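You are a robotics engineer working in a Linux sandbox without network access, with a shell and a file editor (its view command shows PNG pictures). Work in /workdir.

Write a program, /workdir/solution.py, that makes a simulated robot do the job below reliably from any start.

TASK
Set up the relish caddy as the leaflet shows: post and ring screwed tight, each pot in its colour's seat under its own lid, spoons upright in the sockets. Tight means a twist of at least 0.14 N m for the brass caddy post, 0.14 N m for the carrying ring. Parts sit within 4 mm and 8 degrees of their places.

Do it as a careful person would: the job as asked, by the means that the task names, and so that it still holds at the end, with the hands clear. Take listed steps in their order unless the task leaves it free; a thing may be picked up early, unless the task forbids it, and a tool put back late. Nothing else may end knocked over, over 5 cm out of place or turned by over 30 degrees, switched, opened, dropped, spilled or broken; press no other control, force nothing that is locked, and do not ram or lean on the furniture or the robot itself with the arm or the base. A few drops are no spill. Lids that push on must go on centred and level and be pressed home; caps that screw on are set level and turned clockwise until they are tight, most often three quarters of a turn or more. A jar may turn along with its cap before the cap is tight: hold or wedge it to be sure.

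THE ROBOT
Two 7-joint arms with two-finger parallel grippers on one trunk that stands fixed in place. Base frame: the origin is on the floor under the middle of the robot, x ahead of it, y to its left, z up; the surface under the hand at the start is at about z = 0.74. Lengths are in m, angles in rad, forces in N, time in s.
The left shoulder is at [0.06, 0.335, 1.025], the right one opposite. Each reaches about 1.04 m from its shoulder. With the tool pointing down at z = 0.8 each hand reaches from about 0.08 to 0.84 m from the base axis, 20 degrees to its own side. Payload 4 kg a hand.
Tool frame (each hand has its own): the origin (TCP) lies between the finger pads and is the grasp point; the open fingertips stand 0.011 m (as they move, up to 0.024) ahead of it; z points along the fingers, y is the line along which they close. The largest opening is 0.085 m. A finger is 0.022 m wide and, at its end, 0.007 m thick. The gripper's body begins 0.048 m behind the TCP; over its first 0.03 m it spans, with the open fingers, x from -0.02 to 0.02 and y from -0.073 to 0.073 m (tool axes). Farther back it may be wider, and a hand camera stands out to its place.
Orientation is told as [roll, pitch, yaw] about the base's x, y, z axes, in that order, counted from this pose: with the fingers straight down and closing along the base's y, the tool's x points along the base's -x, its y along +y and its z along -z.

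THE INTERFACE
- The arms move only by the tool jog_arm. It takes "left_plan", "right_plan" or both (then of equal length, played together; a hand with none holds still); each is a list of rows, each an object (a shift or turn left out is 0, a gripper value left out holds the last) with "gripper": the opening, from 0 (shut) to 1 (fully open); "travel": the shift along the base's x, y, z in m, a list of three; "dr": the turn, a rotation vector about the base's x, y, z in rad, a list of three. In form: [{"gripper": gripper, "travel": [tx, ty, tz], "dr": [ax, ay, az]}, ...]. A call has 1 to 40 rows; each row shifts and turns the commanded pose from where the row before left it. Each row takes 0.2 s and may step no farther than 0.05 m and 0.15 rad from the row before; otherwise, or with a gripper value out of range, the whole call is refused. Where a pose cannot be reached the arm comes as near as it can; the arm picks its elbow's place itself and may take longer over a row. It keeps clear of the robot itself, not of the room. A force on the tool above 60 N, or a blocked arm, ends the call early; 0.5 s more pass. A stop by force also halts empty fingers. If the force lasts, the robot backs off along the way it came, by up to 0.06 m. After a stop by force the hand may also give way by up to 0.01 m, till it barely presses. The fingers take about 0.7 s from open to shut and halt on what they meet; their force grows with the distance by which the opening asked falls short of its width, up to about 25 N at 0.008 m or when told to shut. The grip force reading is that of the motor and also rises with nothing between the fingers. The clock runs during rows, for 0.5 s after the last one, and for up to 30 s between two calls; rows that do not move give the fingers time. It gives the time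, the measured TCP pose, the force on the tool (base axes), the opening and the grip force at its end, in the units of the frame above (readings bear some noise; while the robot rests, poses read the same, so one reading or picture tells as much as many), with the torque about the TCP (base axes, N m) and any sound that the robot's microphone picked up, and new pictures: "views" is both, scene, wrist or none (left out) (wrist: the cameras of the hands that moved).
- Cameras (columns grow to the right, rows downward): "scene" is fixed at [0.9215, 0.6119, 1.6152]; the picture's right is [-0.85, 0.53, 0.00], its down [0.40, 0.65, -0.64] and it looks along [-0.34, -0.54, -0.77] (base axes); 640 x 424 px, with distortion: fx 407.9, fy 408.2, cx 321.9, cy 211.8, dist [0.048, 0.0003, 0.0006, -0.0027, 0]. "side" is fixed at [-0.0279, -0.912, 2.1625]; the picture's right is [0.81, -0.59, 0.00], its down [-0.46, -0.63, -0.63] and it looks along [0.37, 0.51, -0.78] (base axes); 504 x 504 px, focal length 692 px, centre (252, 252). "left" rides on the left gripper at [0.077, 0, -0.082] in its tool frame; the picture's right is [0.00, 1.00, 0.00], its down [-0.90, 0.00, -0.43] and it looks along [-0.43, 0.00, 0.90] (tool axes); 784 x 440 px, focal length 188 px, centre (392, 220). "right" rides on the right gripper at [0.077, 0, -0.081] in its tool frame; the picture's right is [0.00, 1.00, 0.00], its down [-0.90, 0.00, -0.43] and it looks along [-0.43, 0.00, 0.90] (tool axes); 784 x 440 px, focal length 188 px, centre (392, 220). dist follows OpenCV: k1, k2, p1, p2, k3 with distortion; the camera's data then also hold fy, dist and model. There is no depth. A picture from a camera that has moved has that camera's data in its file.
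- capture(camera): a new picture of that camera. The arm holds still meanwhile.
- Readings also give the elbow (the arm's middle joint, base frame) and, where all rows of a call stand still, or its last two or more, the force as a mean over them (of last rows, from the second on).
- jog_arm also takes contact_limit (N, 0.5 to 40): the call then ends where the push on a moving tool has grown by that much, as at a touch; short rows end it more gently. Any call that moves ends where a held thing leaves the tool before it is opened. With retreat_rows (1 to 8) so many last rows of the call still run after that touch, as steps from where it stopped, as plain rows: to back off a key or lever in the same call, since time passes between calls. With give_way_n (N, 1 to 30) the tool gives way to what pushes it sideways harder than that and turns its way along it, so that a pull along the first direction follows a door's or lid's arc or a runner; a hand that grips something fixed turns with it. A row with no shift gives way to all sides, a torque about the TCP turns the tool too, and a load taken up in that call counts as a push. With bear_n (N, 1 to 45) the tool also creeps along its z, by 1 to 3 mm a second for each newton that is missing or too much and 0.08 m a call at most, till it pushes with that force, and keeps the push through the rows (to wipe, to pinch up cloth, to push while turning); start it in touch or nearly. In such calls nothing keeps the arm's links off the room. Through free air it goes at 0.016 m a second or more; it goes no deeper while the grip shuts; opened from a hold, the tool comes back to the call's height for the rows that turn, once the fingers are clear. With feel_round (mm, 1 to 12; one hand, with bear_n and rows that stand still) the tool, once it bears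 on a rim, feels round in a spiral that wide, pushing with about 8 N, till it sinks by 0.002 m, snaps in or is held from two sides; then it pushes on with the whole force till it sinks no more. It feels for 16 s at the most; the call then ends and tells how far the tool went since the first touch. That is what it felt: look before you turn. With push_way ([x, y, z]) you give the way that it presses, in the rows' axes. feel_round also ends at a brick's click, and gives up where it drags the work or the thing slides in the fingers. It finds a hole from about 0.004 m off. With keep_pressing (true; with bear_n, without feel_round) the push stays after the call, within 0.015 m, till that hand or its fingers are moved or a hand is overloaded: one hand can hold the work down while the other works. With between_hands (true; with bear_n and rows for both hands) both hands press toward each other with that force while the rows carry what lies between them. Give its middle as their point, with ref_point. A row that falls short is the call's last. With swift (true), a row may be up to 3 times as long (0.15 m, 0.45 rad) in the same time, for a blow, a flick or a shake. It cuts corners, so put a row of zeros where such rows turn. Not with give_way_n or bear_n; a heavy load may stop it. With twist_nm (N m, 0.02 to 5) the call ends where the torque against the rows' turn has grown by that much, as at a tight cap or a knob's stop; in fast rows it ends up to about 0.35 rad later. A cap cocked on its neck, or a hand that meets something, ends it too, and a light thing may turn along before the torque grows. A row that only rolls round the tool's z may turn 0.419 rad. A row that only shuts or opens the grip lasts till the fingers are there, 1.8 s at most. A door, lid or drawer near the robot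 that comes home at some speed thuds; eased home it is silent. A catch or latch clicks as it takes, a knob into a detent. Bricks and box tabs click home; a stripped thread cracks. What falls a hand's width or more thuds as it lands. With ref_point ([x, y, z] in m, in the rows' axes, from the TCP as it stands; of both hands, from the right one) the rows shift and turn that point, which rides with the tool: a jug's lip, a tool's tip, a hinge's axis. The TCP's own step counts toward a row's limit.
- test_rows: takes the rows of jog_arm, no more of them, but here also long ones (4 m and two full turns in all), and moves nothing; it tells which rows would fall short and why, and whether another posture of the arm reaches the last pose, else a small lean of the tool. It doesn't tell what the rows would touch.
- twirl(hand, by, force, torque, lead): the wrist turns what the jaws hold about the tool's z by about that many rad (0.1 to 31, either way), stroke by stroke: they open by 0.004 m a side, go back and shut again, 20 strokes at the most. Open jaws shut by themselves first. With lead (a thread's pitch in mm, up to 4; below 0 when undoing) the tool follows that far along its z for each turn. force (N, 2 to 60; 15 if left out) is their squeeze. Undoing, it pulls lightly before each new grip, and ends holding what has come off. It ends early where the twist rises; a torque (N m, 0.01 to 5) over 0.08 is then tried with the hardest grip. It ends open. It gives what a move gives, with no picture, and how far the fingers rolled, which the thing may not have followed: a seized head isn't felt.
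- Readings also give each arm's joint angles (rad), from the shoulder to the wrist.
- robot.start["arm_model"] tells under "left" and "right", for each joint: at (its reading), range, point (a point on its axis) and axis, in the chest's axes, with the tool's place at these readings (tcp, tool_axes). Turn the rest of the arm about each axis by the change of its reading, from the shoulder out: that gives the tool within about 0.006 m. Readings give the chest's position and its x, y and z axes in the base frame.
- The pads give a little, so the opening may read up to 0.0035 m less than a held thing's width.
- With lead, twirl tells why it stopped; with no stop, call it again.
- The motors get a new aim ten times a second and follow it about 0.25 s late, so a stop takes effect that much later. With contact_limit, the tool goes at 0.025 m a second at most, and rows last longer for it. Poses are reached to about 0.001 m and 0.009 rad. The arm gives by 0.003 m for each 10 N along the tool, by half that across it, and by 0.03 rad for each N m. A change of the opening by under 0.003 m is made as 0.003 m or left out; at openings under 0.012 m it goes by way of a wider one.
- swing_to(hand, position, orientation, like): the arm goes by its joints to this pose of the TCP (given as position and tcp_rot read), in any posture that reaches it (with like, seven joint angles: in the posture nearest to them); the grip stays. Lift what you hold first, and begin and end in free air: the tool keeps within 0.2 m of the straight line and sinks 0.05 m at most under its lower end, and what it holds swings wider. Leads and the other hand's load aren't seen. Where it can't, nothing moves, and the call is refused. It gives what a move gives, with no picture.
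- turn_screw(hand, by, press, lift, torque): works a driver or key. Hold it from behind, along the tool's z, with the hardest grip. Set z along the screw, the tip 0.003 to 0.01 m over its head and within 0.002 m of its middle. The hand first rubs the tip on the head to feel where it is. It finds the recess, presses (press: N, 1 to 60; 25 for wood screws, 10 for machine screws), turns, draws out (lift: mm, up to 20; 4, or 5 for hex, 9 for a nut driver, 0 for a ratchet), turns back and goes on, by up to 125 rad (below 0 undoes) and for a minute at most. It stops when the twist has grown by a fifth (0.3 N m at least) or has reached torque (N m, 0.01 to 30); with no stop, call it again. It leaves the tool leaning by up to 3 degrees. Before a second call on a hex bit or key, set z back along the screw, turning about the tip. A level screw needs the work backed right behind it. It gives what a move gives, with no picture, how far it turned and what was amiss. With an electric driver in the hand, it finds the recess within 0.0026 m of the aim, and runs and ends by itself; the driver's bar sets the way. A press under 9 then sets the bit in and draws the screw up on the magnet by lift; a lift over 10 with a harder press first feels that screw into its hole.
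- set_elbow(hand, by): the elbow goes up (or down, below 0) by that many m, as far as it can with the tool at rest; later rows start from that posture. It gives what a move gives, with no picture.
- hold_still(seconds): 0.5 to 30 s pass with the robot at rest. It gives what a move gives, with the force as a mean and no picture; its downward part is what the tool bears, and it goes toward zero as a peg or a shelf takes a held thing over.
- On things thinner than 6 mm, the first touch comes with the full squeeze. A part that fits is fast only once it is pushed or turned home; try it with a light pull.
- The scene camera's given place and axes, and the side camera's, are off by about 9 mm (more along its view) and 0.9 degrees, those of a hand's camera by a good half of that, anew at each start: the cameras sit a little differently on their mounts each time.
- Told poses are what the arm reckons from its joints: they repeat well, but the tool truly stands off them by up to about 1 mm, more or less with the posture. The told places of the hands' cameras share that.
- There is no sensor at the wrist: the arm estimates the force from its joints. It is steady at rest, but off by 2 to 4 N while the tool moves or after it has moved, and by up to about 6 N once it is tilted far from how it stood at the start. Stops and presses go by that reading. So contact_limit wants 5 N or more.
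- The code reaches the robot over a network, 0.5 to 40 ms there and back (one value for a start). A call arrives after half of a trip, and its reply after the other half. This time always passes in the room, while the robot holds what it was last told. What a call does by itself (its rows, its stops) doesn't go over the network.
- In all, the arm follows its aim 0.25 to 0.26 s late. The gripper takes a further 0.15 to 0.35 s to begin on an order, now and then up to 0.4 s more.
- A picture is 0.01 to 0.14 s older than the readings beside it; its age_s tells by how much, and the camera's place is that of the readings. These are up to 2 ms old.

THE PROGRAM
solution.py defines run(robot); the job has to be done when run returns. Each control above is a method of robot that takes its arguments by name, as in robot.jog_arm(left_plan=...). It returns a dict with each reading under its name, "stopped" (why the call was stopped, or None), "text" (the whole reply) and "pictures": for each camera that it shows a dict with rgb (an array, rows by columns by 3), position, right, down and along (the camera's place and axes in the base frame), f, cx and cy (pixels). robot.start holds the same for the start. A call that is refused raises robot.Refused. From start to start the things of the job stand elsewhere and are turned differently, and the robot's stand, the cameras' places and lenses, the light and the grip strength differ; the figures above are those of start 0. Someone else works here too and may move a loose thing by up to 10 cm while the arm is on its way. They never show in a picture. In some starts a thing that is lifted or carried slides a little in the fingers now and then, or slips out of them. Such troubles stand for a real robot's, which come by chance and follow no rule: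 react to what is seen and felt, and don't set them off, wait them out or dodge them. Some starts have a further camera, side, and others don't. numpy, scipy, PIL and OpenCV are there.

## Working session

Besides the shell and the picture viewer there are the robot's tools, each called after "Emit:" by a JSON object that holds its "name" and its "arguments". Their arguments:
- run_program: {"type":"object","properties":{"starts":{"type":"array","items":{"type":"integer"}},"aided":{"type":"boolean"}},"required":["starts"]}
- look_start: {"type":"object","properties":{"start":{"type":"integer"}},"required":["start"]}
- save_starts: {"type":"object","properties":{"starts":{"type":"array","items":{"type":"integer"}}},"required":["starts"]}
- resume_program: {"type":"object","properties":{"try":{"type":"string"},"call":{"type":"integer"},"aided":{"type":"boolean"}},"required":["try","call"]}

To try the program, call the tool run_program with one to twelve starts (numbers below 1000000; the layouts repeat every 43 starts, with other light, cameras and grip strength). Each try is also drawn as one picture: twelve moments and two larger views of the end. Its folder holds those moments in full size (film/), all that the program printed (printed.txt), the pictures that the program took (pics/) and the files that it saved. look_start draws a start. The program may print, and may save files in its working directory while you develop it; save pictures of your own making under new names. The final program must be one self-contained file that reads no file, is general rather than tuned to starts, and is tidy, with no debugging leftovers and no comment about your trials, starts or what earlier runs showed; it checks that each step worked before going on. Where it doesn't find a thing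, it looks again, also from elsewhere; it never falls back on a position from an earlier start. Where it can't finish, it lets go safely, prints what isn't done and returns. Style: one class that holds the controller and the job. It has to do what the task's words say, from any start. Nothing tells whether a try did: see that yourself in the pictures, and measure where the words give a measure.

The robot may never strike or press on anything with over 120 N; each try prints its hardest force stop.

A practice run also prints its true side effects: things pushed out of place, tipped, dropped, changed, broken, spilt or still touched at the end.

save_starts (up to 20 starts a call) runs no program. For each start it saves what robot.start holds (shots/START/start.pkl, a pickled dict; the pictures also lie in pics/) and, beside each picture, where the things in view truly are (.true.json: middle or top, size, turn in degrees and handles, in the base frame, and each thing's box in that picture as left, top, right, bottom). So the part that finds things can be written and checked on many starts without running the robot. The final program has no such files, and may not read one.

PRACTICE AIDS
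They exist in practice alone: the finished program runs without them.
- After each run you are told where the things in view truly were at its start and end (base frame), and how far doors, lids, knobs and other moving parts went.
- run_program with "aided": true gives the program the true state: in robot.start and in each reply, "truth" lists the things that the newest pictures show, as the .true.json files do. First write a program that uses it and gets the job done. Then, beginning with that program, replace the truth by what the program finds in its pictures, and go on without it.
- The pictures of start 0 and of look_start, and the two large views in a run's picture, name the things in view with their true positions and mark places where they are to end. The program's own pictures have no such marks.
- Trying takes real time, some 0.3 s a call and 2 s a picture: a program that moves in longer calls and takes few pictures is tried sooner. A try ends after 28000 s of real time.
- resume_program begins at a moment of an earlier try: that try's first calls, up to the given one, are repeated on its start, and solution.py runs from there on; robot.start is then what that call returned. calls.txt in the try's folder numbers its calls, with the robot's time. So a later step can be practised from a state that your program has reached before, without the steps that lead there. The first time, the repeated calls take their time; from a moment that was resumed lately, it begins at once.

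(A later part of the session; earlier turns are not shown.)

```bash
cd /workdir; sed -n 1,420p tmp/job.py
```

```text
SHOULDER = {'left': np.array([0.06, 0.335, 1.025]), 'right': np.array([0.06, -0.335, 1.025])}
ELBOW_UP = {'left': [0.0, 0.6, -0.6, 1.3, 0.3, 1.4, 2.5], 'right': [-0.6, 0.6, -1.4, 1.4, 0.6, 1.6, 2.4]}
LEAST_YAW = {'left': -25, 'right': -275}
REST = {'left': ([0.40, 0.46, 1.0], 30), 'right': ([0.42, -0.36, 1.0], 0)}
STATIONS = {'left': [(0.66, 0.22), (0.66, 0.48), (0.60, 0.02), (0.54, 0.34), (0.54, 0.60), (0.50, 0.14)],
            'right': [(0.66, -0.34), (0.64, -0.10), (0.56, 0.08), (0.54, -0.22), (0.60, -0.50), (0.50, -0.02)]}
WRIST, ARM = 0.3095, 0.728
PITCH, THREAD_TURNS, TWIST = 0.001, 4, 0.22


def kind(hand, spot, depth, width, play, tilt, top, period, seat, lead, least=0.45):
    """How a sort of part is handled; lengths in mm, angles in degrees.

    spot: height of the grasp on the part; depth: how far the fingertips pass it; width: the part's width there;
    play: extra opening; tilt: lean of the tool; period: turn after which the part looks the same (0: any);
    seat: height of its base over the table when set in; lead: the way it goes down into its place;
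    least: the edge support at which it counts as seen.
    """
    lengths = dict(spot=spot, depth=depth, width=width, play=play, top=top, seat=seat, lead=lead)
    return Record(hand=hand, tilt=tilt, period=period, least=least, **{k: v * 1e-3 for k, v in lengths.items()})


FOOT = kind('left', 44, 12, 13, 24, 0, 67, 0, 0, 0)
TURNTABLE = kind('left', 24, 12, 28, 16, 0, 35, 360, 20, 47, 0.42)
POST = kind('left', 64.5, 14, 26, 16, 0, 94, 0, 60, 7)
RING = kind('left', 34, 9, 5.5, 26, 0, 56, 180, 145, 5)
POT = kind('right', 38, 13, 50, 13, 30, 55, 0, 28, 10)
LID = kind('right', 25, 5, 18, 16, 30, 30, 0, 76.5, 7)
SPOON = kind('right', 46, 8, 6, 28, 40, 98, 180, 28, 22, 0.36)


def attitude(yaw, tilt=0.0):
    """The tool's axes when it heads toward yaw and its fingers lean forward by tilt."""
    return spin(yaw) @ turn([0, -np.radians(tilt), 0]) @ np.diag([-1.0, 1.0, -1.0])


def rotation_vector(R):
    return Rotation.from_matrix(R).as_rotvec()


def bearing(vector):
    return np.degrees(np.arctan2(vector[1], vector[0]))


def wrap(degrees, period=360):
    return (degrees + period / 2) % period - period / 2


def yaw_of(hand, R):
    """The tool's heading, counted through the range that this hand's wrist can turn."""
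    return (bearing(R[:, 1]) - 90 - LEAST_YAW[hand]) % 360 + LEAST_YAW[hand]


def righting(axis):
    """The least rotation that stands the axis upright."""
    normal = np.cross(axis, UP)
    return turn(normal / max(np.linalg.norm(normal), 1e-9) * np.arccos(np.clip(axis[2], -1, 1)))


def at_height(p, z):
    return np.array([p[0], p[1], z])


def line(hand, start, end, step):
    """Poses from start to end, turning the way round that the wrist allows."""
    (p, R), (q, Q) = start, end
    first, last = yaw_of(hand, R), yaw_of(hand, Q)
    lean = rotation_vector(spin(-last) @ Q @ (spin(-first) @ R).T)
    angle = np.radians(abs(last - first)) + np.linalg.norm(lean)
    count = int(max(1, np.ceil(np.linalg.norm(q - p) / step), np.ceil(angle / 0.14)))
    return [(p + t * (q - p), spin(first + t * (last - first)) @ turn(t * lean) @ spin(-first) @ R)
            for t in np.arange(1, count + 1) / count]


def within_reach(hand, p, R):
    return np.linalg.norm(p - WRIST * R[:, 2] - SHOULDER[hand]) < ARM


def grasp_pose(part, yaw, tilt):
    sort, R = part.kind, attitude(yaw, tilt)
    return part.p + sort.spot * part.R[:, 2] - R[:, 2] * (reach_of_tips(sort.width) - sort.depth), R


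class RelishCaddy:
    """Assembles the caddy: the left hand builds the stand, the right hand loads it."""

    def __init__(self, robot):
        self.robot = robot
        self.now = robot.start
        self.aim = {hand: self.pose(hand) for hand in SHOULDER}
        self.mounts = {hand: Record(p=MOUNT_PLACE, R=MOUNT_AXES, margin=17) for hand in SHOULDER}
        self.load = {hand: None for hand in SHOULDER}
        self.parts = []
        self.foot = self.add('foot', FOOT, foot_model())
        self.turntable = self.add('turntable', TURNTABLE, turntable_model())
        self.post = self.add('post', POST, post_model())
        self.ring = self.add('ring', RING, ring_model())
        self.pots = [self.add(f'{colour} pot', POT, pot_model(colour)) for colour in COLOURS]
        self.lids = [self.add(f'{colour} lid', LID, lid_model(colour)) for colour in COLOURS]
        self.spoons = [self.add(f'spoon {k + 1}', SPOON, spoon_model(22)) for k in range(4)]
        for k, (pot, lid) in enumerate(zip(self.pots, self.lids)):
            pot.berth = lid.berth = SEAT_RADIUS * way(45 + 90 * k)

    def add(self, name, sort, shape):
        part = Record(name=name, kind=sort, shape=shape, p=None, R=np.eye(3), berth=np.zeros(3), mounted=False, done=False)
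        self.parts.append(part)
        return part

    # Moving

    def pose(self, hand):
        R = Rotation.from_euler('xyz', self.now[f'{hand}_tcp_rot']).as_matrix() @ attitude(0)
        return np.array(self.now[f'{hand}_position']), R

    def opening(self, hand):
        return self.now[f'{hand}_opening']

    def note(self, hand, reply, follow_tool):
        """Takes in a reply. The record of the commanded pose is drawn toward the measured one."""
        self.now = reply
        (p, R), (q, Q) = self.aim[hand], self.pose(hand)
        share = 1.0 if follow_tool else 0.5
        self.aim[hand] = p + share * (q - p), turn(share * rotation_vector(Q @ R.T)) @ R
        load = self.load[hand]
        if load:
            load.part.p, load.part.R = q + Q @ load.p, Q @ load.R

    def follow(self, hand, poses, opening=None, **limits):
        """Runs through the poses, one row each. Tells whether the tool got to the end."""
        for first in range(0, len(poses), 40):
            rows, (p, R) = [], self.aim[hand]
            for q, Q in poses[first:first + 40]:
                shift, twist = np.round(q - p, 4), np.round(rotation_vector(Q @ R.T), 4)
                rows.append({'travel': shift.tolist(), 'dr': twist.tolist()})
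                p, R = p + shift, turn(twist) @ R
            if opening is not None:
                rows[0]['gripper'] = float(np.clip(opening / 0.085, 0, 1))
            reply = self.robot.jog_arm(**{f'{hand}_plan': rows}, **limits)
            self.aim[hand] = p, R
            short = bool(reply['stopped']) or np.linalg.norm(reply[f'{hand}_position'] - p) > 0.008
            self.note(hand, reply, short or 'bear_n' in limits)
            if short:
                return False
        return True

    def move(self, hand, p, R=None, step=0.03, **options):
        end = np.array(p), self.aim[hand][1] if R is None else R
        return self.follow(hand, line(hand, self.aim[hand], end, step), **options)

    def shift(self, hand, by, **options):
        return self.move(hand, self.aim[hand][0] + by, **options)

    def grip(self, hand, opening):
        self.follow(hand, [self.aim[hand]], opening)

    def clearance(self, hand, poses, opening, spare=()):
        """Least distance of the hand and its load from the known parts, and their lowest point."""
        local, load = hand_points(opening), self.load[hand]
        if load:
            local = np.vstack([local, load.p + outline(load.part.shape, np.ones(3))[0][::3] @ load.R.T])
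            spare = [*spare, load.part]
        points = np.vstack([p + local @ R.T for p, R in poses])
        gaps = [0.05]
        for part in self.known():
            near = points[np.linalg.norm(points - part.p, axis=1) < 0.125]
            if len(near) and not any(part is other for other in spare):
                gaps.append(distance(near, part))
        return min(gaps), points[:, 2].min()

    def travel(self, hand, p, R, opening=None):
        """Goes up, across and down, as low as clears the parts."""
        start, S = self.aim[hand]
        wide = max(self.opening(hand), opening or 0)
        for z in np.arange(max(start[2], p[2]), 1.1, 0.008):
            over = at_height(start, z), S
            gap, lowest = self.clearance(hand, line(hand, over, (at_height(p, z), R), 0.012), wide)
            if gap > 0.009 and lowest > TRAY + 0.064:
                break
        pace = 0.025 if self.load[hand] else 0.04
        poses = []
        for a, b in ((start, S), over), (over, (at_height(p, z), R)), ((at_height(p, z), R), (np.array(p), R)):
            if np.linalg.norm(a[0] - b[0]) + np.abs(a[1] - b[1]).max() > 1e-4:
                poses += line(hand, a, b, pace) + [b]
        return self.follow(hand, poses, opening)

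    def rest(self, hand):
        place, yaw = REST[hand]
        self.travel(hand, np.array(place), attitude(yaw))

    def take_up_posture(self, hand):
        """Brings an arm whose wrist is wound the other way round into the usual posture."""
        if self.now[f'{hand}_joint angles'][6] < 0:
            place = REST[hand][0][:2] + [1.05]
            self.note(hand, self.robot.swing_to(hand=hand, position=place, orientation=[0, 0, 0], like=ELBOW_UP[hand]), True)

    # Looking

    def known(self, but=None):
        return [part for part in self.parts if part.p is not None and part is not but]

    def look(self, hand):
        picture = self.robot.capture(camera=hand)['pictures'][hand]
        return make_view(picture, self.pose(hand)[0], self.opening(hand), self.mounts[hand])

    def look_from(self, hand, p, R):
        self.travel(hand, np.array(p), R, None if self.load[hand] else 0)
        return self.look(hand)

    def look_from_station(self, hand, place):
        return self.look_from(hand, [*place, 0.96], attitude(20 if hand == 'left' else -5))

    def best_match(self, part, views, poses, shifts, slack, count, **options):
        """Fits the likeliest candidates to the views and gives the one that is best confirmed."""
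        others = self.known(part)
        best = Record(score=Record(merit=0.0))
        for guess in candidates(part.shape, views, poses, shifts, count):
            fit([guess], views, slack, others, **options)
            guess.score = support(views, guess, others)
            if guess.score.merit > best.score.merit:
                best = guess
        return best

    def adopt(self, part, match):
        """Takes over a match's pose if it is good enough; what rides on the turntable goes along with it."""
        if match.score.merit < part.kind.least:
            return False
        if part is self.turntable and part.mounted:
            change = match.R @ part.R.T
            for rider in self.pots + self.lids + self.spoons:
                if rider.mounted:
                    rider.p, rider.R = match.p + change @ (rider.p - part.p), change @ rider.R
            for other in self.foot, self.post, self.ring:
                if other.mounted:
                    other.p = other.p + match.p - part.p
        part.p, part.R = match.p, match.R
        return True

    def track(self, views, part, half=0.008, rise=0.0):
        """Measures a part that stands about where it is thought to be."""
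        turns = (-12, -8, -4, 0, 4, 8, 12) if part.kind.period else (0,)
        slack = [0.01, 0.01, rise, 0, 0, 0.2 * bool(part.kind.period)]
        poses = [(part.p, spin(angle) @ part.R) for angle in turns]
        return self.adopt(part, self.best_match(part, views, poses, lattice(half, 0.001), slack, 2))

    def seek(self, views, part, centre, half):
        """Searches a rectangle for a part that stands upright."""
        step = 0.003 if part.kind is TURNTABLE else 0.002
        shifts, tile = lattice(11 * step, step), 23 * step
        xs, ys = (c + tile * (np.arange(n) - (n - 1) / 2) for c, n in zip(centre, np.ceil(2 * np.array(half) / tile)))
        z = part.p[2] if part.mounted else TABLE if part.kind is FOOT else TRAY
        turns = range(0, part.kind.period or 1, {360: 10, 180: 20}.get(part.kind.period, 1))
        poses = [(np.array([x, y, z]), spin(angle)) for x in xs for y in ys for angle in turns]
        slack = [0.01, 0.01, 0.005, 0, 0, 0.2 * bool(part.kind.period)]
        match = self.best_match(part, views, poses, shifts, slack, 8)
        if match.score.merit < part.kind.least:
            return False
        if views[0].mount.margin < 10:
            slack[2] = 0
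            heights = [z] if part.mounted else [TABLE, TRAY]
            match = max((self.best_match(part, views, [(at_height(match.p, height), match.R)], lattice(0.01, 0.001), slack, 1)
                         for height in heights), key=lambda found: found.score.merit)
        else:
            match.p = at_height(match.p, z)
        return self.adopt(part, match)

    def survey(self, hand, parts, views):
        """Looks over this hand's side of the table, from more and more places, till the parts are found."""
        centre = 0.62, 0.30 if hand == 'left' else -0.16
        for count, place in enumerate(STATIONS[hand]):
            views.append(self.look_from_station(hand, place))
            if count:
                parts = [part for part in parts if not self.seek(views[-2:], part, centre, (0.21, 0.40))]
                if not parts:
                    return
        raise RuntimeError('could not find: ' + ', '.join(part.name for part in parts))

    def calibrate(self, hand, parts, views):
        """Finds how the camera truly sits on the hand, from views of the same parts at different headings."""
        mount, seeds = self.mounts[hand], []
        for view in views:
            seeds.append([])
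            for part in parts:
                slack = [0.01, 0.01, 0.008, 0.02, 0.02, 0.1 * bool(part.kind.period)]
                seed = self.best_match(part, [view], [(part.p, part.R)], lattice(0.026, 0.002), slack, 1,
                                       widths=(5, 4, 3, 2, 1.5))
                seeds[-1].append(seed if seed.score.merit > 0.45 and seed.score.share > 0.6 else None)
        if sum(any(row) for row in seeds) < len(views) - 1:
            return False
        fit(parts, views, [0.02, 0.02, 0, 0, 0, 0.1], parts, (2, 2, 2, 1.5, 1.5, 1.5),
            mount_slack=[0.006] * 3 + [0.01] * 3, seeds=seeds)
        mount.margin = 7
        return np.median([support(views, part, parts).edges for part in parts]) > 0.45

    def get_to_know(self, hand, parts, hub, poses):
        """Finds this hand's parts and calibrates its camera on them."""
        for _ in range(3):
            self.mounts[hand] = Record(p=MOUNT_PLACE, R=MOUNT_AXES, margin=17)
            views = []
            self.survey(hand, parts, views)
            middle = np.mean([part.p for part in hub], 0)
            views += [self.look_from(hand, middle + offset, attitude(yaw, tilt)) for offset, yaw, tilt in poses]
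            if self.calibrate(hand, parts, views):
                return views
        raise RuntimeError(f'the {hand} camera could not be calibrated')

    def find_spoons(self, views):
        """Finds the spoons that are not yet known, which stand behind the pots."""
        middle = np.median([pot.p for pot in self.pots], 0)
        for side in (0.0, -0.08, 0.08):
            missing = [spoon for spoon in self.spoons if spoon.p is None]
            while missing and self.seek(views, missing[0], middle[:2] + [0.06, 0], (0.09, 0.2)):
                missing.pop(0)
            if not missing:
                return
            views = [self.look_from('right', middle + [0.07, side + y, 0.15], attitude(0, 30)) for y in (-0.06, 0.06)]

    def find_again(self, hand, part, view):
        """Finds a part that is no longer where it was: in the view at hand, from higher up, then anywhere."""
        last = part.p
        if self.seek([view], part, last[:2], (0.12, 0.12)):
            return
        tilt = 15 if hand == 'right' else 0
        views = []
        for side in (-0.05, 0.05):
            place, R = at_height(last + [0.03, side, 0], 0.97), attitude(20 if hand == 'left' else 0, tilt)
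            while not within_reach(hand, place, R):
                place[:2] += 0.02 * (SHOULDER[hand] - place)[:2]
            views.append(self.look_from(hand, place, R))
        if not self.seek(views, part, last[:2], (0.16, 0.16)):
            self.survey(hand, [part], [])

    def check_neighbours(self, view, part):
        """Notices loose parts nearby that have been moved."""
        for other in self.known(part):
            if not other.mounted and np.linalg.norm(other.p - part.p) < 0.2:
                score = support([view], other, self.known())
                if score.share > 0.7 and score.tint < 0.6:
                    self.seek([view], other, other.p[:2], (0.12, 0.12))

    def measure_load(self, hand, view):
        """Measures how the held part sits between the fingers, in case it has slid."""
        load, (p, R) = self.load[hand], self.pose(hand)
        part = load.part
        slack = [0.002, 0.001, 0.0007, 0.004, 0.01, 0.03 * bool(part.kind.period)]
        match = self.best_match(part, [view], [(part.p, part.R)], np.zeros((1, 3)), slack, 1, about=(p, R))
        seen = self.adopt(part, match)
        load.p, load.R = (part.p - p) @ R, R.T @ part.R
        return seen

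    # Handling

    def choose_grasp(self, part):
        """The heading and lean at which the hand can take the part with room to spare."""
        sort, hand = part.kind, part.kind.hand
        own = bearing(part.R[:, 0])
        if sort is RING:
            yaws = [(own - 30) % 180 + 30]
        elif sort is TURNTABLE:
            yaws = [(own - 15) % 90 + 15]
        elif hand == 'left':
            yaws = [30, 60, 90, 120, 150, 180]
        else:
            yaws = [0, 10, -10, 20, -20, 30, -30, 45, -45, 60, -60, 75, -75]
        options = []
        for tilt in (sort.tilt, 15, 30) if sort is FOOT else (sort.tilt,):
            for yaw in yaws:
                p, R = grasp_pose(part, yaw, tilt)
                if within_reach(hand, p + 0.02 * UP, R):
                    gap, _ = self.clearance(hand, [(p + z * UP, R) for z in (0, 0.012, 0.025)], sort.width + sort.play, [part])
                    options.append((min(gap, 0.004), -len(options), yaw, tilt))
        if not options:
            raise RuntimeError(f'the {part.name} is out of reach')
        return max(options)[2:]

    def holding(self, hand, part):
        return abs(self.opening(hand) - part.kind.width) < 0.0035

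    def pick(self, part):
        """Takes hold of a standing part, looking again above it and with the fingers round it."""
        sort, hand = part.kind, part.kind.hand
        hover = UP * (sort.top - sort.spot + sort.depth + 0.022)
        for _ in range(6):
            yaw, tilt = self.choose_grasp(part)
            planned, R = grasp_pose(part, yaw, tilt)
            self.travel(hand, planned + hover, R, sort.width + sort.play)
            view = self.look(hand)
            if not self.track([view], part):
                self.find_again(hand, part, view)
                continue
            self.check_neighbours(view, part)
            p, R = grasp_pose(part, *self.choose_grasp(part))
            if np.linalg.norm(p - planned) > 0.01 or abs(yaw_of(hand, R) - yaw) > 8:
                continue
            self.move(hand, p + hover - 0.01 * UP, R)
            if self.move(hand, p, R, 0.005, contact_limit=9) and self.track([self.look(hand)], part, 0.003):
                q, _ = grasp_pose(part, yaw_of(hand, R), tilt)
                if np.linalg.norm(q - p) < 0.005:
                    self.move(hand, q, R)
                    self.grip(hand, 0)
                    if self.holding(hand, part):
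                        p, R = self.pose(hand)
                        self.load[hand] = Record(part=part, p=(part.p - p) @ R * [1, 0, 1], R=R.T @ part.R)
                        return
                    self.grip(hand, sort.width + sort.play)
            self.shift(hand, hover, step=0.015)
        raise RuntimeError(f'could not take hold of the {part.name}')

    def release(self, hand):
        """Opens the fingers and draws them back along their own line."""
        sort = self.load[hand].part.kind
        self.load[hand] = None
        self.grip(hand, sort.width + sort.play)
        self.shift(hand, -self.aim[hand][1][:, 2] * (sort.top - sort.spot + sort.depth + 0.015), step=0.015)

    def carrying_pose(self, hand, base, yaw):
        """The tool's pose at which the held part stands upright with its base at the given point."""
        load = self.load[hand]
        R = self.aim[hand][1]
        R = righting(R @ load.R[:, 2]) @ R
        R = spin(yaw - yaw_of(hand, R)) @ R
```

```bash
cd /workdir; sed -n 420,660p tmp/job.py; cat tmp/devblock.py; cat tmp/build.py; cat tmp/dv.py
```

```text
        R = spin(yaw - yaw_of(hand, R)) @ R
        return base - R @ load.p, R

    def place_of(self, part):
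        """Where the base of a part belongs, by the latest measure of what carries it."""
        if part.kind is LID:
            p = self.pots[[lid.name for lid in self.lids].index(part.name)].p
        elif part.kind in (POT, SPOON):
            p = self.turntable.p + self.turntable.R @ part.berth
        else:
            p = (self.foot if part is self.turntable else self.turntable if part is self.post else self.post).p
        return at_height(p, TABLE + part.kind.seat)

    def measure_place(self, hand, part, view):
        if part is self.turntable:
            return True
        if not self.track([view], self.turntable):
            if not self.seek([view], self.turntable, self.turntable.p[:2], (0.12, 0.12)):
                return False
        if part is self.ring:
            return self.track([view], self.post, 0.002)
        if part.kind is LID:
            return self.track([view], self.pots[[lid.name for lid in self.lids].index(part.name)], 0.002)
        return True

    def set_in(self, part, yaw):
        """Lines the held part up over its place and lowers it. Tells whether it went all the way in."""
        sort, hand = part.kind, part.kind.hand
        for attempt in range(5):
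            planned, R = self.carrying_pose(hand, self.place_of(part) + (sort.lead + 0.014) * UP, yaw)
            self.travel(hand, planned, R)
            if not self.holding(hand, part):
                return False
            view = self.look(hand)
            self.measure_load(hand, view)
            self.measure_place(hand, part, view)
            mouth = self.place_of(part) + (sort.lead + 0.004) * UP
            p, R = self.carrying_pose(hand, mouth, yaw)
            if np.linalg.norm((p - planned)[:2]) > 0.006:
                continue
            self.move(hand, p, R, 0.01)
            for _ in range(3):
                error = (mouth - part.p) * [1, 1, 0]
                if np.linalg.norm(error) < 0.0004:
                    break
                self.shift(hand, 0.6 * error)
            self.shift(hand, -(sort.lead + 0.008) * UP, step=0.003, contact_limit=7)
            if self.holding(hand, part) and part.p[2] < TABLE + sort.seat + 0.0028:
                part.p, part.mounted = at_height(part.p, TABLE + sort.seat), True
                return True
            self.move(hand, planned + 0.004 * UP, step=0.01)
        return False

    def install(self, part, yaw):
        """Picks a part and sets it in its place; the hand still holds it afterwards."""
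        hand = part.kind.hand
        for _ in range(3):
            self.pick(part)
            if part.kind is SPOON:
                part.shape = spoon_model()
            self.shift(hand, 0.03 * UP, step=0.01)
            if self.set_in(part, yaw):
                return
            if self.holding(hand, part):
                raise RuntimeError(f'the {part.name} does not go into its place')
            self.load[hand] = None
            self.find_again(hand, part, self.look(hand))
        raise RuntimeError(f'the {part.name} keeps slipping from the fingers')

    def confirm(self, part):
        """Checks by eye that a released part stands in its place."""
        hand = part.kind.hand
        view = self.look(hand)
        self.track([view], self.turntable)
        expected = part.p
        if not self.track([view], part, 0.003) or np.linalg.norm(part.p - expected) > 0.004:
            raise RuntimeError(f'the {part.name} is not seen in its place')
        part.done = True

    # The stand

    def settle_foot(self):
        """Measures the foot from above, and draws it nearer if the ring could not be turned over it."""
        foot = self.foot
        for _ in range(4):
            tilt = 0 if within_reach('left', at_height(foot.p, 0.86), attitude(0)) else 15
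            view = self.look_from('left', at_height(foot.p, 0.86), attitude(40, tilt))
            if not self.track([view], foot):
                self.find_again('left', foot, view)
                continue
            goal = foot.p.copy()
            while not within_reach('left', at_height(goal, 0.955), attitude(0)):
                goal[0] -= 0.002
            if goal[0] == foot.p[0]:
                foot.mounted = foot.done = True
                return
            self.pick(foot)
            self.shift('left', 0.004 * UP)
            self.shift('left', (goal - foot.p) * [1, 1, 0] - [0.004, 0, 0], step=0.005)
            self.shift('left', -0.007 * UP, step=0.002, contact_limit=12)
            foot.p = at_height(foot.p, TABLE)
            self.release('left')
        raise RuntimeError('the foot could not be set within reach')

    def tight(self, part):
        """Tries the thread with the twist asked for. The fingers end open."""
        self.load['left'] = None
        reply = self.robot.twirl(hand='left', by=0.8, force=40, torque=TWIST, lead=1e3 * PITCH)
        self.note('left', reply, True)
        return 'rose to the torque' in reply['text']

    def screw(self, part):
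        """Turns the held part down its thread, stroke by stroke, till it is tight."""
        sort, hand = part.kind, 'left'
        axis, turned = part.p.copy(), 0.0
        while turned < 360 * (THREAD_TURNS + 3):
            (p, R), yaw = self.aim[hand], yaw_of(hand, self.aim[hand][1])
            stroke = yaw - 50
            if turned < 360 * THREAD_TURNS - 5:
                stroke = min(stroke, 360 * THREAD_TURNS - turned)
            angles = np.linspace(0, stroke, int(stroke / 8.3) + 2)[1:]
            poses = [(axis + spin(-a) @ (p - axis) - UP * PITCH * a / 360, spin(-a) @ R) for a in angles]
            free = self.follow(hand, poses, twist_nm=0.4)
            turned += yaw - yaw_of(hand, self.aim[hand][1])
            axis[2] = TABLE + sort.seat - PITCH * min(turned / 360, THREAD_TURNS)
            if (turned > 360 * THREAD_TURNS - 5 or not free) and self.tight(part):
                part.p = at_height(axis, TABLE + sort.seat - PITCH * THREAD_TURNS)
                part.R = spin(yaw_of(hand, self.aim[hand][1]))
                self.load[hand] = Record(part=part)
                return
            self.load[hand] = None
            self.grip(hand, 0.056 if sort is RING else 0.038)
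            part.p = axis.copy()
            back = 290 - (290 - yaw_of(hand, self.aim[hand][1])) % sort.period if sort.period else 290
            self.move(hand, *grasp_pose(part, back, 0))
            self.grip(hand, 0)
            if not self.holding(hand, part):
                break
        raise RuntimeError(f'the {part.name} does not get tight')

    def build_stand(self):
        self.settle_foot()
        self.install(self.turntable, 40)
        self.release('left')
        self.confirm(self.turntable)
        for part in self.post, self.ring:
            self.install(part, 290)
            self.screw(part)
            self.release('left')
            self.confirm(part)
        self.rest('left')

    # The load

    def front(self):
        """The heading at which the right hand works best on the turntable."""
        return bearing(self.turntable.p - SHOULDER['right']) - 15

    def facing(self, berth):
        """The heading from a place on the turntable toward its middle."""
        return self.front() + wrap(bearing(-self.turntable.R @ berth) - self.front())

    def cage_pose(self, heading, z):
        R = attitude((heading + self.front()) / 2, 30)
        return at_height(self.turntable.p, z) - SOCKET_RADIUS * way(heading) - R[:, 2] * (reach_of_tips(0.018) - 0.004), R

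    def empty_sockets(self):
        berths = [SOCKET_RADIUS * way(90 * k) for k in range(4)]
        return [berth for berth in berths if not any(s.mounted and np.allclose(s.berth, berth) for s in self.spoons)]

    def watch_turntable(self):
        """Measures the turntable from the front."""
        view = self.look_from('right', at_height(self.turntable.p, 0.885) - 0.075 * way(self.front()), attitude(self.front(), 20))
        if not self.track([view], self.turntable):
            self.find_again('right', self.turntable, view)

    def present(self, berth, heading, tolerance):
        """Turns the turntable, by an empty socket between the fingers, till a place on it faces the heading."""
        hand, low = 'right', TABLE + 0.043
        for _ in range(5):
            needed = wrap(heading - self.facing(berth))
            if abs(needed) < tolerance:
                return
            front = self.front()
            start = min((self.facing(socket) for socket in self.empty_sockets()),
                        key=lambda a: abs(a + np.clip(needed, -100, 100) / 2 - front))
            end = np.clip(start + needed, front - 55, front + 55)
            self.travel(hand, *self.cage_pose(start, low + 0.045), 0.026)
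            if self.move(hand, *self.cage_pose(start, low), 0.005, contact_limit=8):
                self.grip(hand, 0.018)
                self.follow(hand, [self.cage_pose(a, low) for a in np.linspace(start, end, int(abs(end - start) / 6) + 2)[1:]])
                self.grip(hand, 0.026)
                moved = Record(p=self.turntable.p, R=spin(end - start) @ self.turntable.R, score=Record(merit=1.0))
                self.adopt(self.turntable, moved)
            self.shift(hand, -0.06 * self.aim[hand][1][:, 2], step=0.015)
            self.watch_turntable()
        raise RuntimeError('the turntable does not turn as it should')

    def load_caddy(self):
        self.watch_turntable()
        for group in self.pots, self.lids:
            for _ in group:
                part = min((p for p in group if not p.done), key=lambda p: abs(self.facing(p.berth) - self.front() + 10))
                self.present(part.berth, self.front(), 12)
                self.install(part, self.facing(part.berth))
                self.release('right')
                self.confirm(part)
        for spoon in sorted(self.spoons, key=lambda s: s.p[1]):
            heading = self.front() + 45
            spoon.berth = min(self.empty_sockets(), key=lambda berth: (heading + 20 - self.facing(berth)) % 360)
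            self.present(spoon.berth, heading, 10)
            self.install(spoon, self.front() + 20)
            self.release('right')
            self.confirm(spoon)

    def run(self):
        try:
            for hand in SHOULDER:
                self.take_up_posture(hand)
            self.rest('left')
            views = self.get_to_know('right', self.pots + self.lids, self.pots + self.lids, [
                ([0, 0, 0.145], -170, 0), ([0, 0, 0.145], -85, 0), ([0, 0, 0.145], 0, 0),
                ([0.03, 0, 0.12], 25, 30), ([0.11, -0.06, 0.15], 0, 30), ([0.11, 0.06, 0.15], 0, 30)])
            self.find_spoons(views[-2:])
            self.rest('right')
            self.get_to_know('left', self.parts[:4], [self.turntable], [
                ([0, 0, 0.135], 280, 0), ([0, 0, 0.135], 195, 0), ([0, 0, 0.135], 110, 0), ([0.03, -0.08, 0.145], 25, 0)])
            self.build_stand()
            self.load_caddy()
        except (RuntimeError, self.robot.Refused) as trouble:
            print('Stopped:', trouble)
            print('Not done:', ', '.join(part.name for part in self.parts if not part.done))
            return
        self.rest('right')
        print('The caddy is set up.')


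def run(robot):
    RelishCaddy(robot).run()


# ---- practice-only logging ----
import pickle, time, traceback
TRUE = {'foot': 'caddy foot', 'turntable': 'caddy turntable', 'post': 'brass caddy post', 'ring': 'carrying ring'}
def tname(n): return TRUE.get(n) or ('relish spoon' if 'spoon' in n else n.replace(' pot', ' relish pot').replace(' lid', ' pot lid'))
def r1(v): return '[' + ' '.join('%.1f' % x for x in v) + ']'
class Spy:
    def __init__(s, robot): s.r = robot; s.start = robot.start; s.Refused = robot.Refused; s.n = 0; s.truth = robot.start.get('truth'); s.pic = None; s.hook = None
    def __getattr__(s, k):
        def call(**kw):
            s.n += 1
            out = getattr(s.r, k)(**kw)
            if k == 'capture': s.truth = out.get('truth'); s.pic = out['pictures'][kw['camera']]
            elif k != 'test_rows':
                t = ' | '.join(l for l in out['text'].split('\n') if l and not l.startswith(('left_', 'right_', 'chest', 'time_s')) and 'joints allow' not in l and 'changed by as much' not in l)
                if t: print('   |', s.n, k, t[:260])
            return out
        return call
class Dev(RelishCaddy):
    shots = []
    def err(s, part):
        T = [t for t in s.robot.truth or [] if t['name'] == tname(part.name)]
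        if not T or part.p is None: return ''
        c = part.p + part.R[:, 2] * part.kind.top / 2
        t = min(T, key=lambda t: np.linalg.norm(c - t['centre']))
        e = ' err' + r1((c - t['centre']) * 1000)
        tl = np.degrees(np.arccos(min(1, part.R[2, 2])))
        if t['tilt'] or tl > .5: e += ' tilt %.1f/true %s' % (tl, t['tilt'])
        if part.kind.period: e += ' dyaw %.1f' % wrap(bearing(part.R[:, 0]) - t['yaw'], part.kind.period)
        return e
    def say(s, *a): print('%d %.0fs' % (s.robot.n, s.now['time_s']), *a, flush=True)
    def look(s, hand):
        v = super().look(hand); pic = dict(s.robot.pic); pic['rgb'] = cv2.imencode('.png', pic['rgb'])[1]
        s.shots.append(dict(n=s.robot.n, pic=pic, hand=hand, tcp=v.p, opening=s.opening(hand), mount=dict(vars(s.mounts[hand])), truth=s.robot.truth,
                            parts=[(p.name, p.p, p.R, p.mounted) for p in s.parts]))
        return v
    def adopt(s, part, match):
        old = part.p; ok = super().adopt(part, match); sc = match.score
        if hasattr(sc, 'edges'):
            d = '' if old is None else ' d%.1f' % (1000 * np.linalg.norm(match.p - old))
            s.say('    ', traceback.extract_stack()[-2].name, part.name, 'ok' if ok else 'NOT', '%.2f/%.2f/%.2f' % (sc.edges, sc.tint, sc.share) + d + s.err(part))
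        elif not ok: s.say('     NOTHING', part.name)
        return ok
    def calibrate(s, hand, parts, views):
        ok = super().calibrate(hand, parts, views); m = s.mounts[hand]
        s.say('calibrate', hand, ok, r1((m.p - MOUNT_PLACE) * 1000), np.round(np.degrees(rotation_vector(m.R @ MOUNT_AXES.T)), 2), s.err(parts[1])); return ok
    def follow(s, hand, poses, opening=None, **lim):
        ok = super().follow(hand, poses, opening, **lim); L = s.load[hand]
        if 'contact_limit' in lim and (L or not ok): s.say('  lower', 'free' if ok else 'stop', L and r1((L.part.p - s.place_of(L.part)) * 1000), 'F', s.now[hand + '_wrist_force'], 'o', s.opening(hand))
        elif not ok: s.say('  SHORT', hand, r1((poses[-1][0] - s.pose(hand)[0]) * 1000), s.now[hand + '_joint angles'], 'o', s.opening(hand))
        return ok
def _trace(name):
    f = getattr(RelishCaddy, name)
    def g(s, *a, **k):
        s.say(name, *[x.name for x in a if hasattr(x, 'name')]); return f(s, *a, **k)
    setattr(Dev, name, g)
for _n in TRACED: _trace(_n)
def run(robot):
    t0 = time.time(); job = Dev(Spy(robot))
    try: job.run()
    except Exception: traceback.print_exc(file=__import__('sys').stdout)
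    pickle.dump(job.shots, open('shots.pkl', 'wb')); print('real', round(time.time() - t0), 'cpu', round(time.process_time()))
import sys
d='/workdir/tmp/'
s=open(d+'vis.py').read().rstrip()+'\n\n\n'+open(d+'job.py').read()
open(d+'clean.py','w').write(s)
if 'dev' in sys.argv:
    import re
    names=[n for n in 'pick set_in screw find_again present confirm settle_foot recover stand_up put_down inspect'.split() if 'def %s('%n in s]
    s+='\nTRACED=%r'%names+open(d+'devblock.py').read()
open('/workdir/solution.py','w').write(s)
import sys,pickle,time; sys.path.insert(0,'/workdir/tmp')
from vis import *
SH={'caddy foot':foot_model(),'caddy turntable':turntable_model(),'brass caddy post':post_model(),'carrying ring':ring_model(),'relish spoon':spoon_model()}
for c in COLOURS: SH[c+' relish pot']=pot_model(c); SH[c+' pot lid']=lid_model(c)
HT={'caddy foot':.067,'caddy turntable':.035,'brass caddy post':.094,'carrying ring':.055,'relish spoon':.098}
def newmount(): return Record(p=MOUNT_PLACE.copy(),R=MOUNT_AXES.copy(),margin=15)
def load(run,mounts=None,mode='tcp'):
    mounts=mounts or {h:newmount() for h in('left','right')}; V=[]
    for p in pickle.load(open(f'/workdir/runs/{run}/shots.pkl','rb')):
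        h=p['cam']
        if h not in mounts: V.append(None); continue
        v=make_view(p,np.array(p['read'][h+'_position']),p['read'][h+'_opening'],mounts[h])
        if mode=='cam': v.p=np.array(p['position'])-v.R@MOUNT_PLACE
        v.rgb=p['rgb']; v.tag=p['tag']; v.h=h; v.truth=p['truth']; V.append(v)
    return V,mounts
def tparts(v):
    return [Record(name=t['name'],shape=SH[t['name']],p=np.r_[t['centre'][:2],t['foot_top_z'][0]],R=spin(t['yaw'])) for t in v.truth if t['name'] in SH]
def copy(p): return Record(**vars(p))
def draw(v,parts,others=(),size=None,mask=False,crop=True):
    U=[visible_edges(v,p,others)[1] for p in parts]; u=np.vstack(U); u=u[~v.blind[cells(v,u)]]
    if crop and len(u):
        c=(u.min(0)+u.max(0))/2; h=(u.max(0)-u.min(0)).max()/2+8; k=size/(2*h); M=np.array([[k,0,size/2-k*c[0]],[0,k,size/2-k*c[1]]]); sz=(size,size)
    else: M=np.array([[1.,0,0],[0,1,0]]); sz=(784,440) if not crop else (size,size)
    im=v.rgb.copy()
    if mask: im[v.blind]=im[v.blind]*0.7+np.array([0,0,70])
    im=cv2.warpAffine(im,M,sz,flags=cv2.INTER_CUBIC); im=(255*(im/255.)**.7).astype(np.uint8)
    for p in u: cv2.circle(im,tuple(np.round((M@[*p,1])*16).astype(int)),18 if crop else 8,(255,0,255),-1,cv2.LINE_AA,4)
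    return im
def sheet(t,cols,out):
    t=list(t)
    while len(t)%cols: t.append(0*t[0])
    cv2.imwrite(out,np.vstack([np.hstack(t[i:i+cols]) for i in range(0,len(t),cols)])[...,::-1])
RUNS=['012_start%d'%s for s in(103,118,49,58,138,175)]
def mstr(m): return str(np.round((m.p-MOUNT_PLACE)*1000,1))+str(np.round(np.degrees(Rotation.from_matrix(m.R@MOUNT_AXES.T).as_rotvec()),2))
```

Emit:
{"name": "run_program", "arguments": {"starts": [0], "aided": true}}

```text
start 0: the program ran to its end; ended at 578 s after 274 calls; force stops 0; side effects: none; picture: runs/013_start0/film.png
truly, at the start (base frame, m): caddy foot middle [0.654, 0.047, 0.773], turned -12.0 degrees; caddy turntable middle [0.671, 0.398, 0.761], turned -55.0 degrees; red relish pot middle [0.68, -0.298, 0.771], turned -90.0 degrees; red pot lid middle [0.59, -0.222, 0.759], turned -90.0 degrees; green relish pot middle [0.68, -0.146, 0.771], turned -90.0 degrees; green pot lid middle [0.59, -0.374, 0.759], turned -90.0 degrees; yellow relish pot middle [0.68, -0.374, 0.771], turned -90.0 degrees; yellow pot lid middle [0.59, -0.146, 0.759], turned -90.0 degrees; blue relish pot middle [0.68, -0.222, 0.771], turned -90.0 degrees; blue pot lid middle [0.59, -0.298, 0.759], turned -90.0 degrees; relish spoon middle [0.762, -0.17, 0.793], turned -90.0 degrees; relish spoon middle [0.762, -0.23, 0.793], turned -90.0 degrees; relish spoon middle [0.762, -0.29, 0.793], turned -90.0 degrees; relish spoon middle [0.762, -0.35, 0.793], turned -90.0 degrees; brass caddy post middle [0.745, 0.247, 0.791], turned -90.0 degrees; carrying ring middle [0.595, 0.248, 0.771], turned -90.0 degrees
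truly, at the end (base frame, m): caddy foot middle [0.654, 0.047, 0.773], turned -12.0 degrees; caddy turntable middle [0.654, 0.046, 0.777], turned -29.0 degrees; red relish pot middle [0.597, 0.031, 0.795], turned -108.0 degrees; red pot lid middle [0.598, 0.031, 0.831], turned -74.0 degrees; green relish pot middle [0.669, -0.012, 0.795], turned 15.0 degrees; green pot lid middle [0.669, -0.013, 0.831], turned 15.0 degrees; yellow relish pot middle [0.712, 0.061, 0.795], turned 103.0 degrees; yellow pot lid middle [0.59, -0.146, 0.759], turned -90.0 degrees; blue relish pot middle [0.639, 0.104, 0.795], turned -168.0 degrees; blue pot lid middle [0.59, -0.298, 0.759], turned -90.0 degrees; relish spoon middle [0.762, -0.17, 0.793], turned -90.0 degrees; relish spoon middle [0.762, -0.23, 0.793], turned -90.0 degrees; relish spoon middle [0.762, -0.29, 0.793], turned -90.0 degrees; relish spoon middle [0.762, -0.35, 0.793], turned -90.0 degrees; brass caddy post middle [0.654, 0.047, 0.843], turned 170.0 degrees; carrying ring middle [0.654, 0.047, 0.909], turned 108.0 degrees
 2.3] o 0.0499
209 492s confirm yellow pot
210 492s      track turntable ok 0.56/0.72/0.54 d0.2 err[-0.9 0.1 0.5] dyaw 0.0
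210 492s      track yellow pot ok 0.85/0.99/0.79 d0.4 err[-0.4 -0.3 0.5]
210 492s present
218 506s      track turntable ok 0.67/0.99/0.58 d0.4 err[-0.5 0.1 0.5] dyaw 0.6
218 506s pick green pot
220 508s      track green pot ok 0.77/0.92/1.00 d0.3 err[-0.5 0.4 0.5]
223 512s      track green pot ok 0.67/0.50/1.00 d1.6 err[1.1 0.8 0.5]
226 515s set_in green pot
228 519s      measure_load green pot ok 0.82/0.61/0.79 d1.6 err[-0.2 0.1 0.0]
228 519s      track turntable ok 0.60/0.69/0.46 d0.1 err[-0.6 0.3 0.5] dyaw 0.5
232 524s   lower stop [0.5 0.9 0.2] F [-0.5, -0.5, 2.8] o 0.0499
234 526s confirm green pot
235 526s      track turntable ok 0.54/0.72/0.49 d0.1 err[-0.6 0.2 0.5] dyaw 0.1
235 526s      track green pot ok 0.74/0.72/0.79 d0.7 err[-0.4 0.1 0.5]
235 526s present
235 526s pick green lid
237 530s      track green lid ok 0.67/0.83/1.00 d0.2 err[-0.3 0.5 0.0]
240 532s      track green lid ok 0.60/0.70/0.84 d2.2 err[1.9 0.4 0.0]
243 536s set_in green lid
245 540s      measure_load green lid ok 0.56/0.88/0.71 d1.4 err[0.4 0.7 -1.3] tilt 0.4/true 1
245 540s      track turntable ok 0.61/0.82/0.49 d0.2 err[-0.7 0.3 0.5] dyaw 0.5
245 540s      track green pot ok 0.69/0.95/0.55 d0.3 err[-0.5 0.2 0.5]
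248 544s   lower free [0.2 0.3 -1.0] F [-1.1, -1.7, 5.1] o 0.018
250 546s confirm green lid
251 546s      track turntable ok 0.58/0.74/0.51 d0.0 err[-0.7 0.3 0.5] dyaw 0.5
251 546s      track green lid ok 0.48/0.75/1.00 d0.3 err[1.0 0.2 0.5]
251 546s present
259 560s      track turntable ok 0.61/0.99/0.52 d0.3 err[-0.7 0.0 0.5] dyaw -0.1
259 560s pick red lid
261 563s      track red lid ok 0.71/0.99/1.00 d0.1 err[-0.6 0.5 0.0]
264 565s      track red lid ok 0.67/0.83/0.84 d0.6 err[-0.0 0.5 0.0]
267 569s set_in red lid
269 572s      measure_load red lid ok 0.65/0.99/0.69 d0.4 err[-0.6 0.0 -0.2] tilt 0.5/true 1
269 572s      track turntable ok 0.48/0.79/0.47 d1.6 err[0.9 0.1 0.5] dyaw -1.5
269 572s      track red pot ok 0.71/0.99/0.57 d1.2 err[1.1 -0.1 0.5] tilt 0.5/true 0
271 575s   lower free [0.4 0.4 -0.3] F [-2.2, -2.0, 4.6] o 0.018
273 578s confirm red lid
274 578s      track turntable ok 0.59/0.75/0.51 d1.4 err[-0.6 0.1 0.5] dyaw -0.2
274 578s      track red lid NOT 0.44/0.92/1.00 d3.2 err[-1.3 -1.1 0.5]
Stopped: the red lid is not seen in its place
Not done: yellow lid, blue lid, red lid, spoon 1, spoon 2, spoon 3, spoon 4
real 849 cpu 34
```

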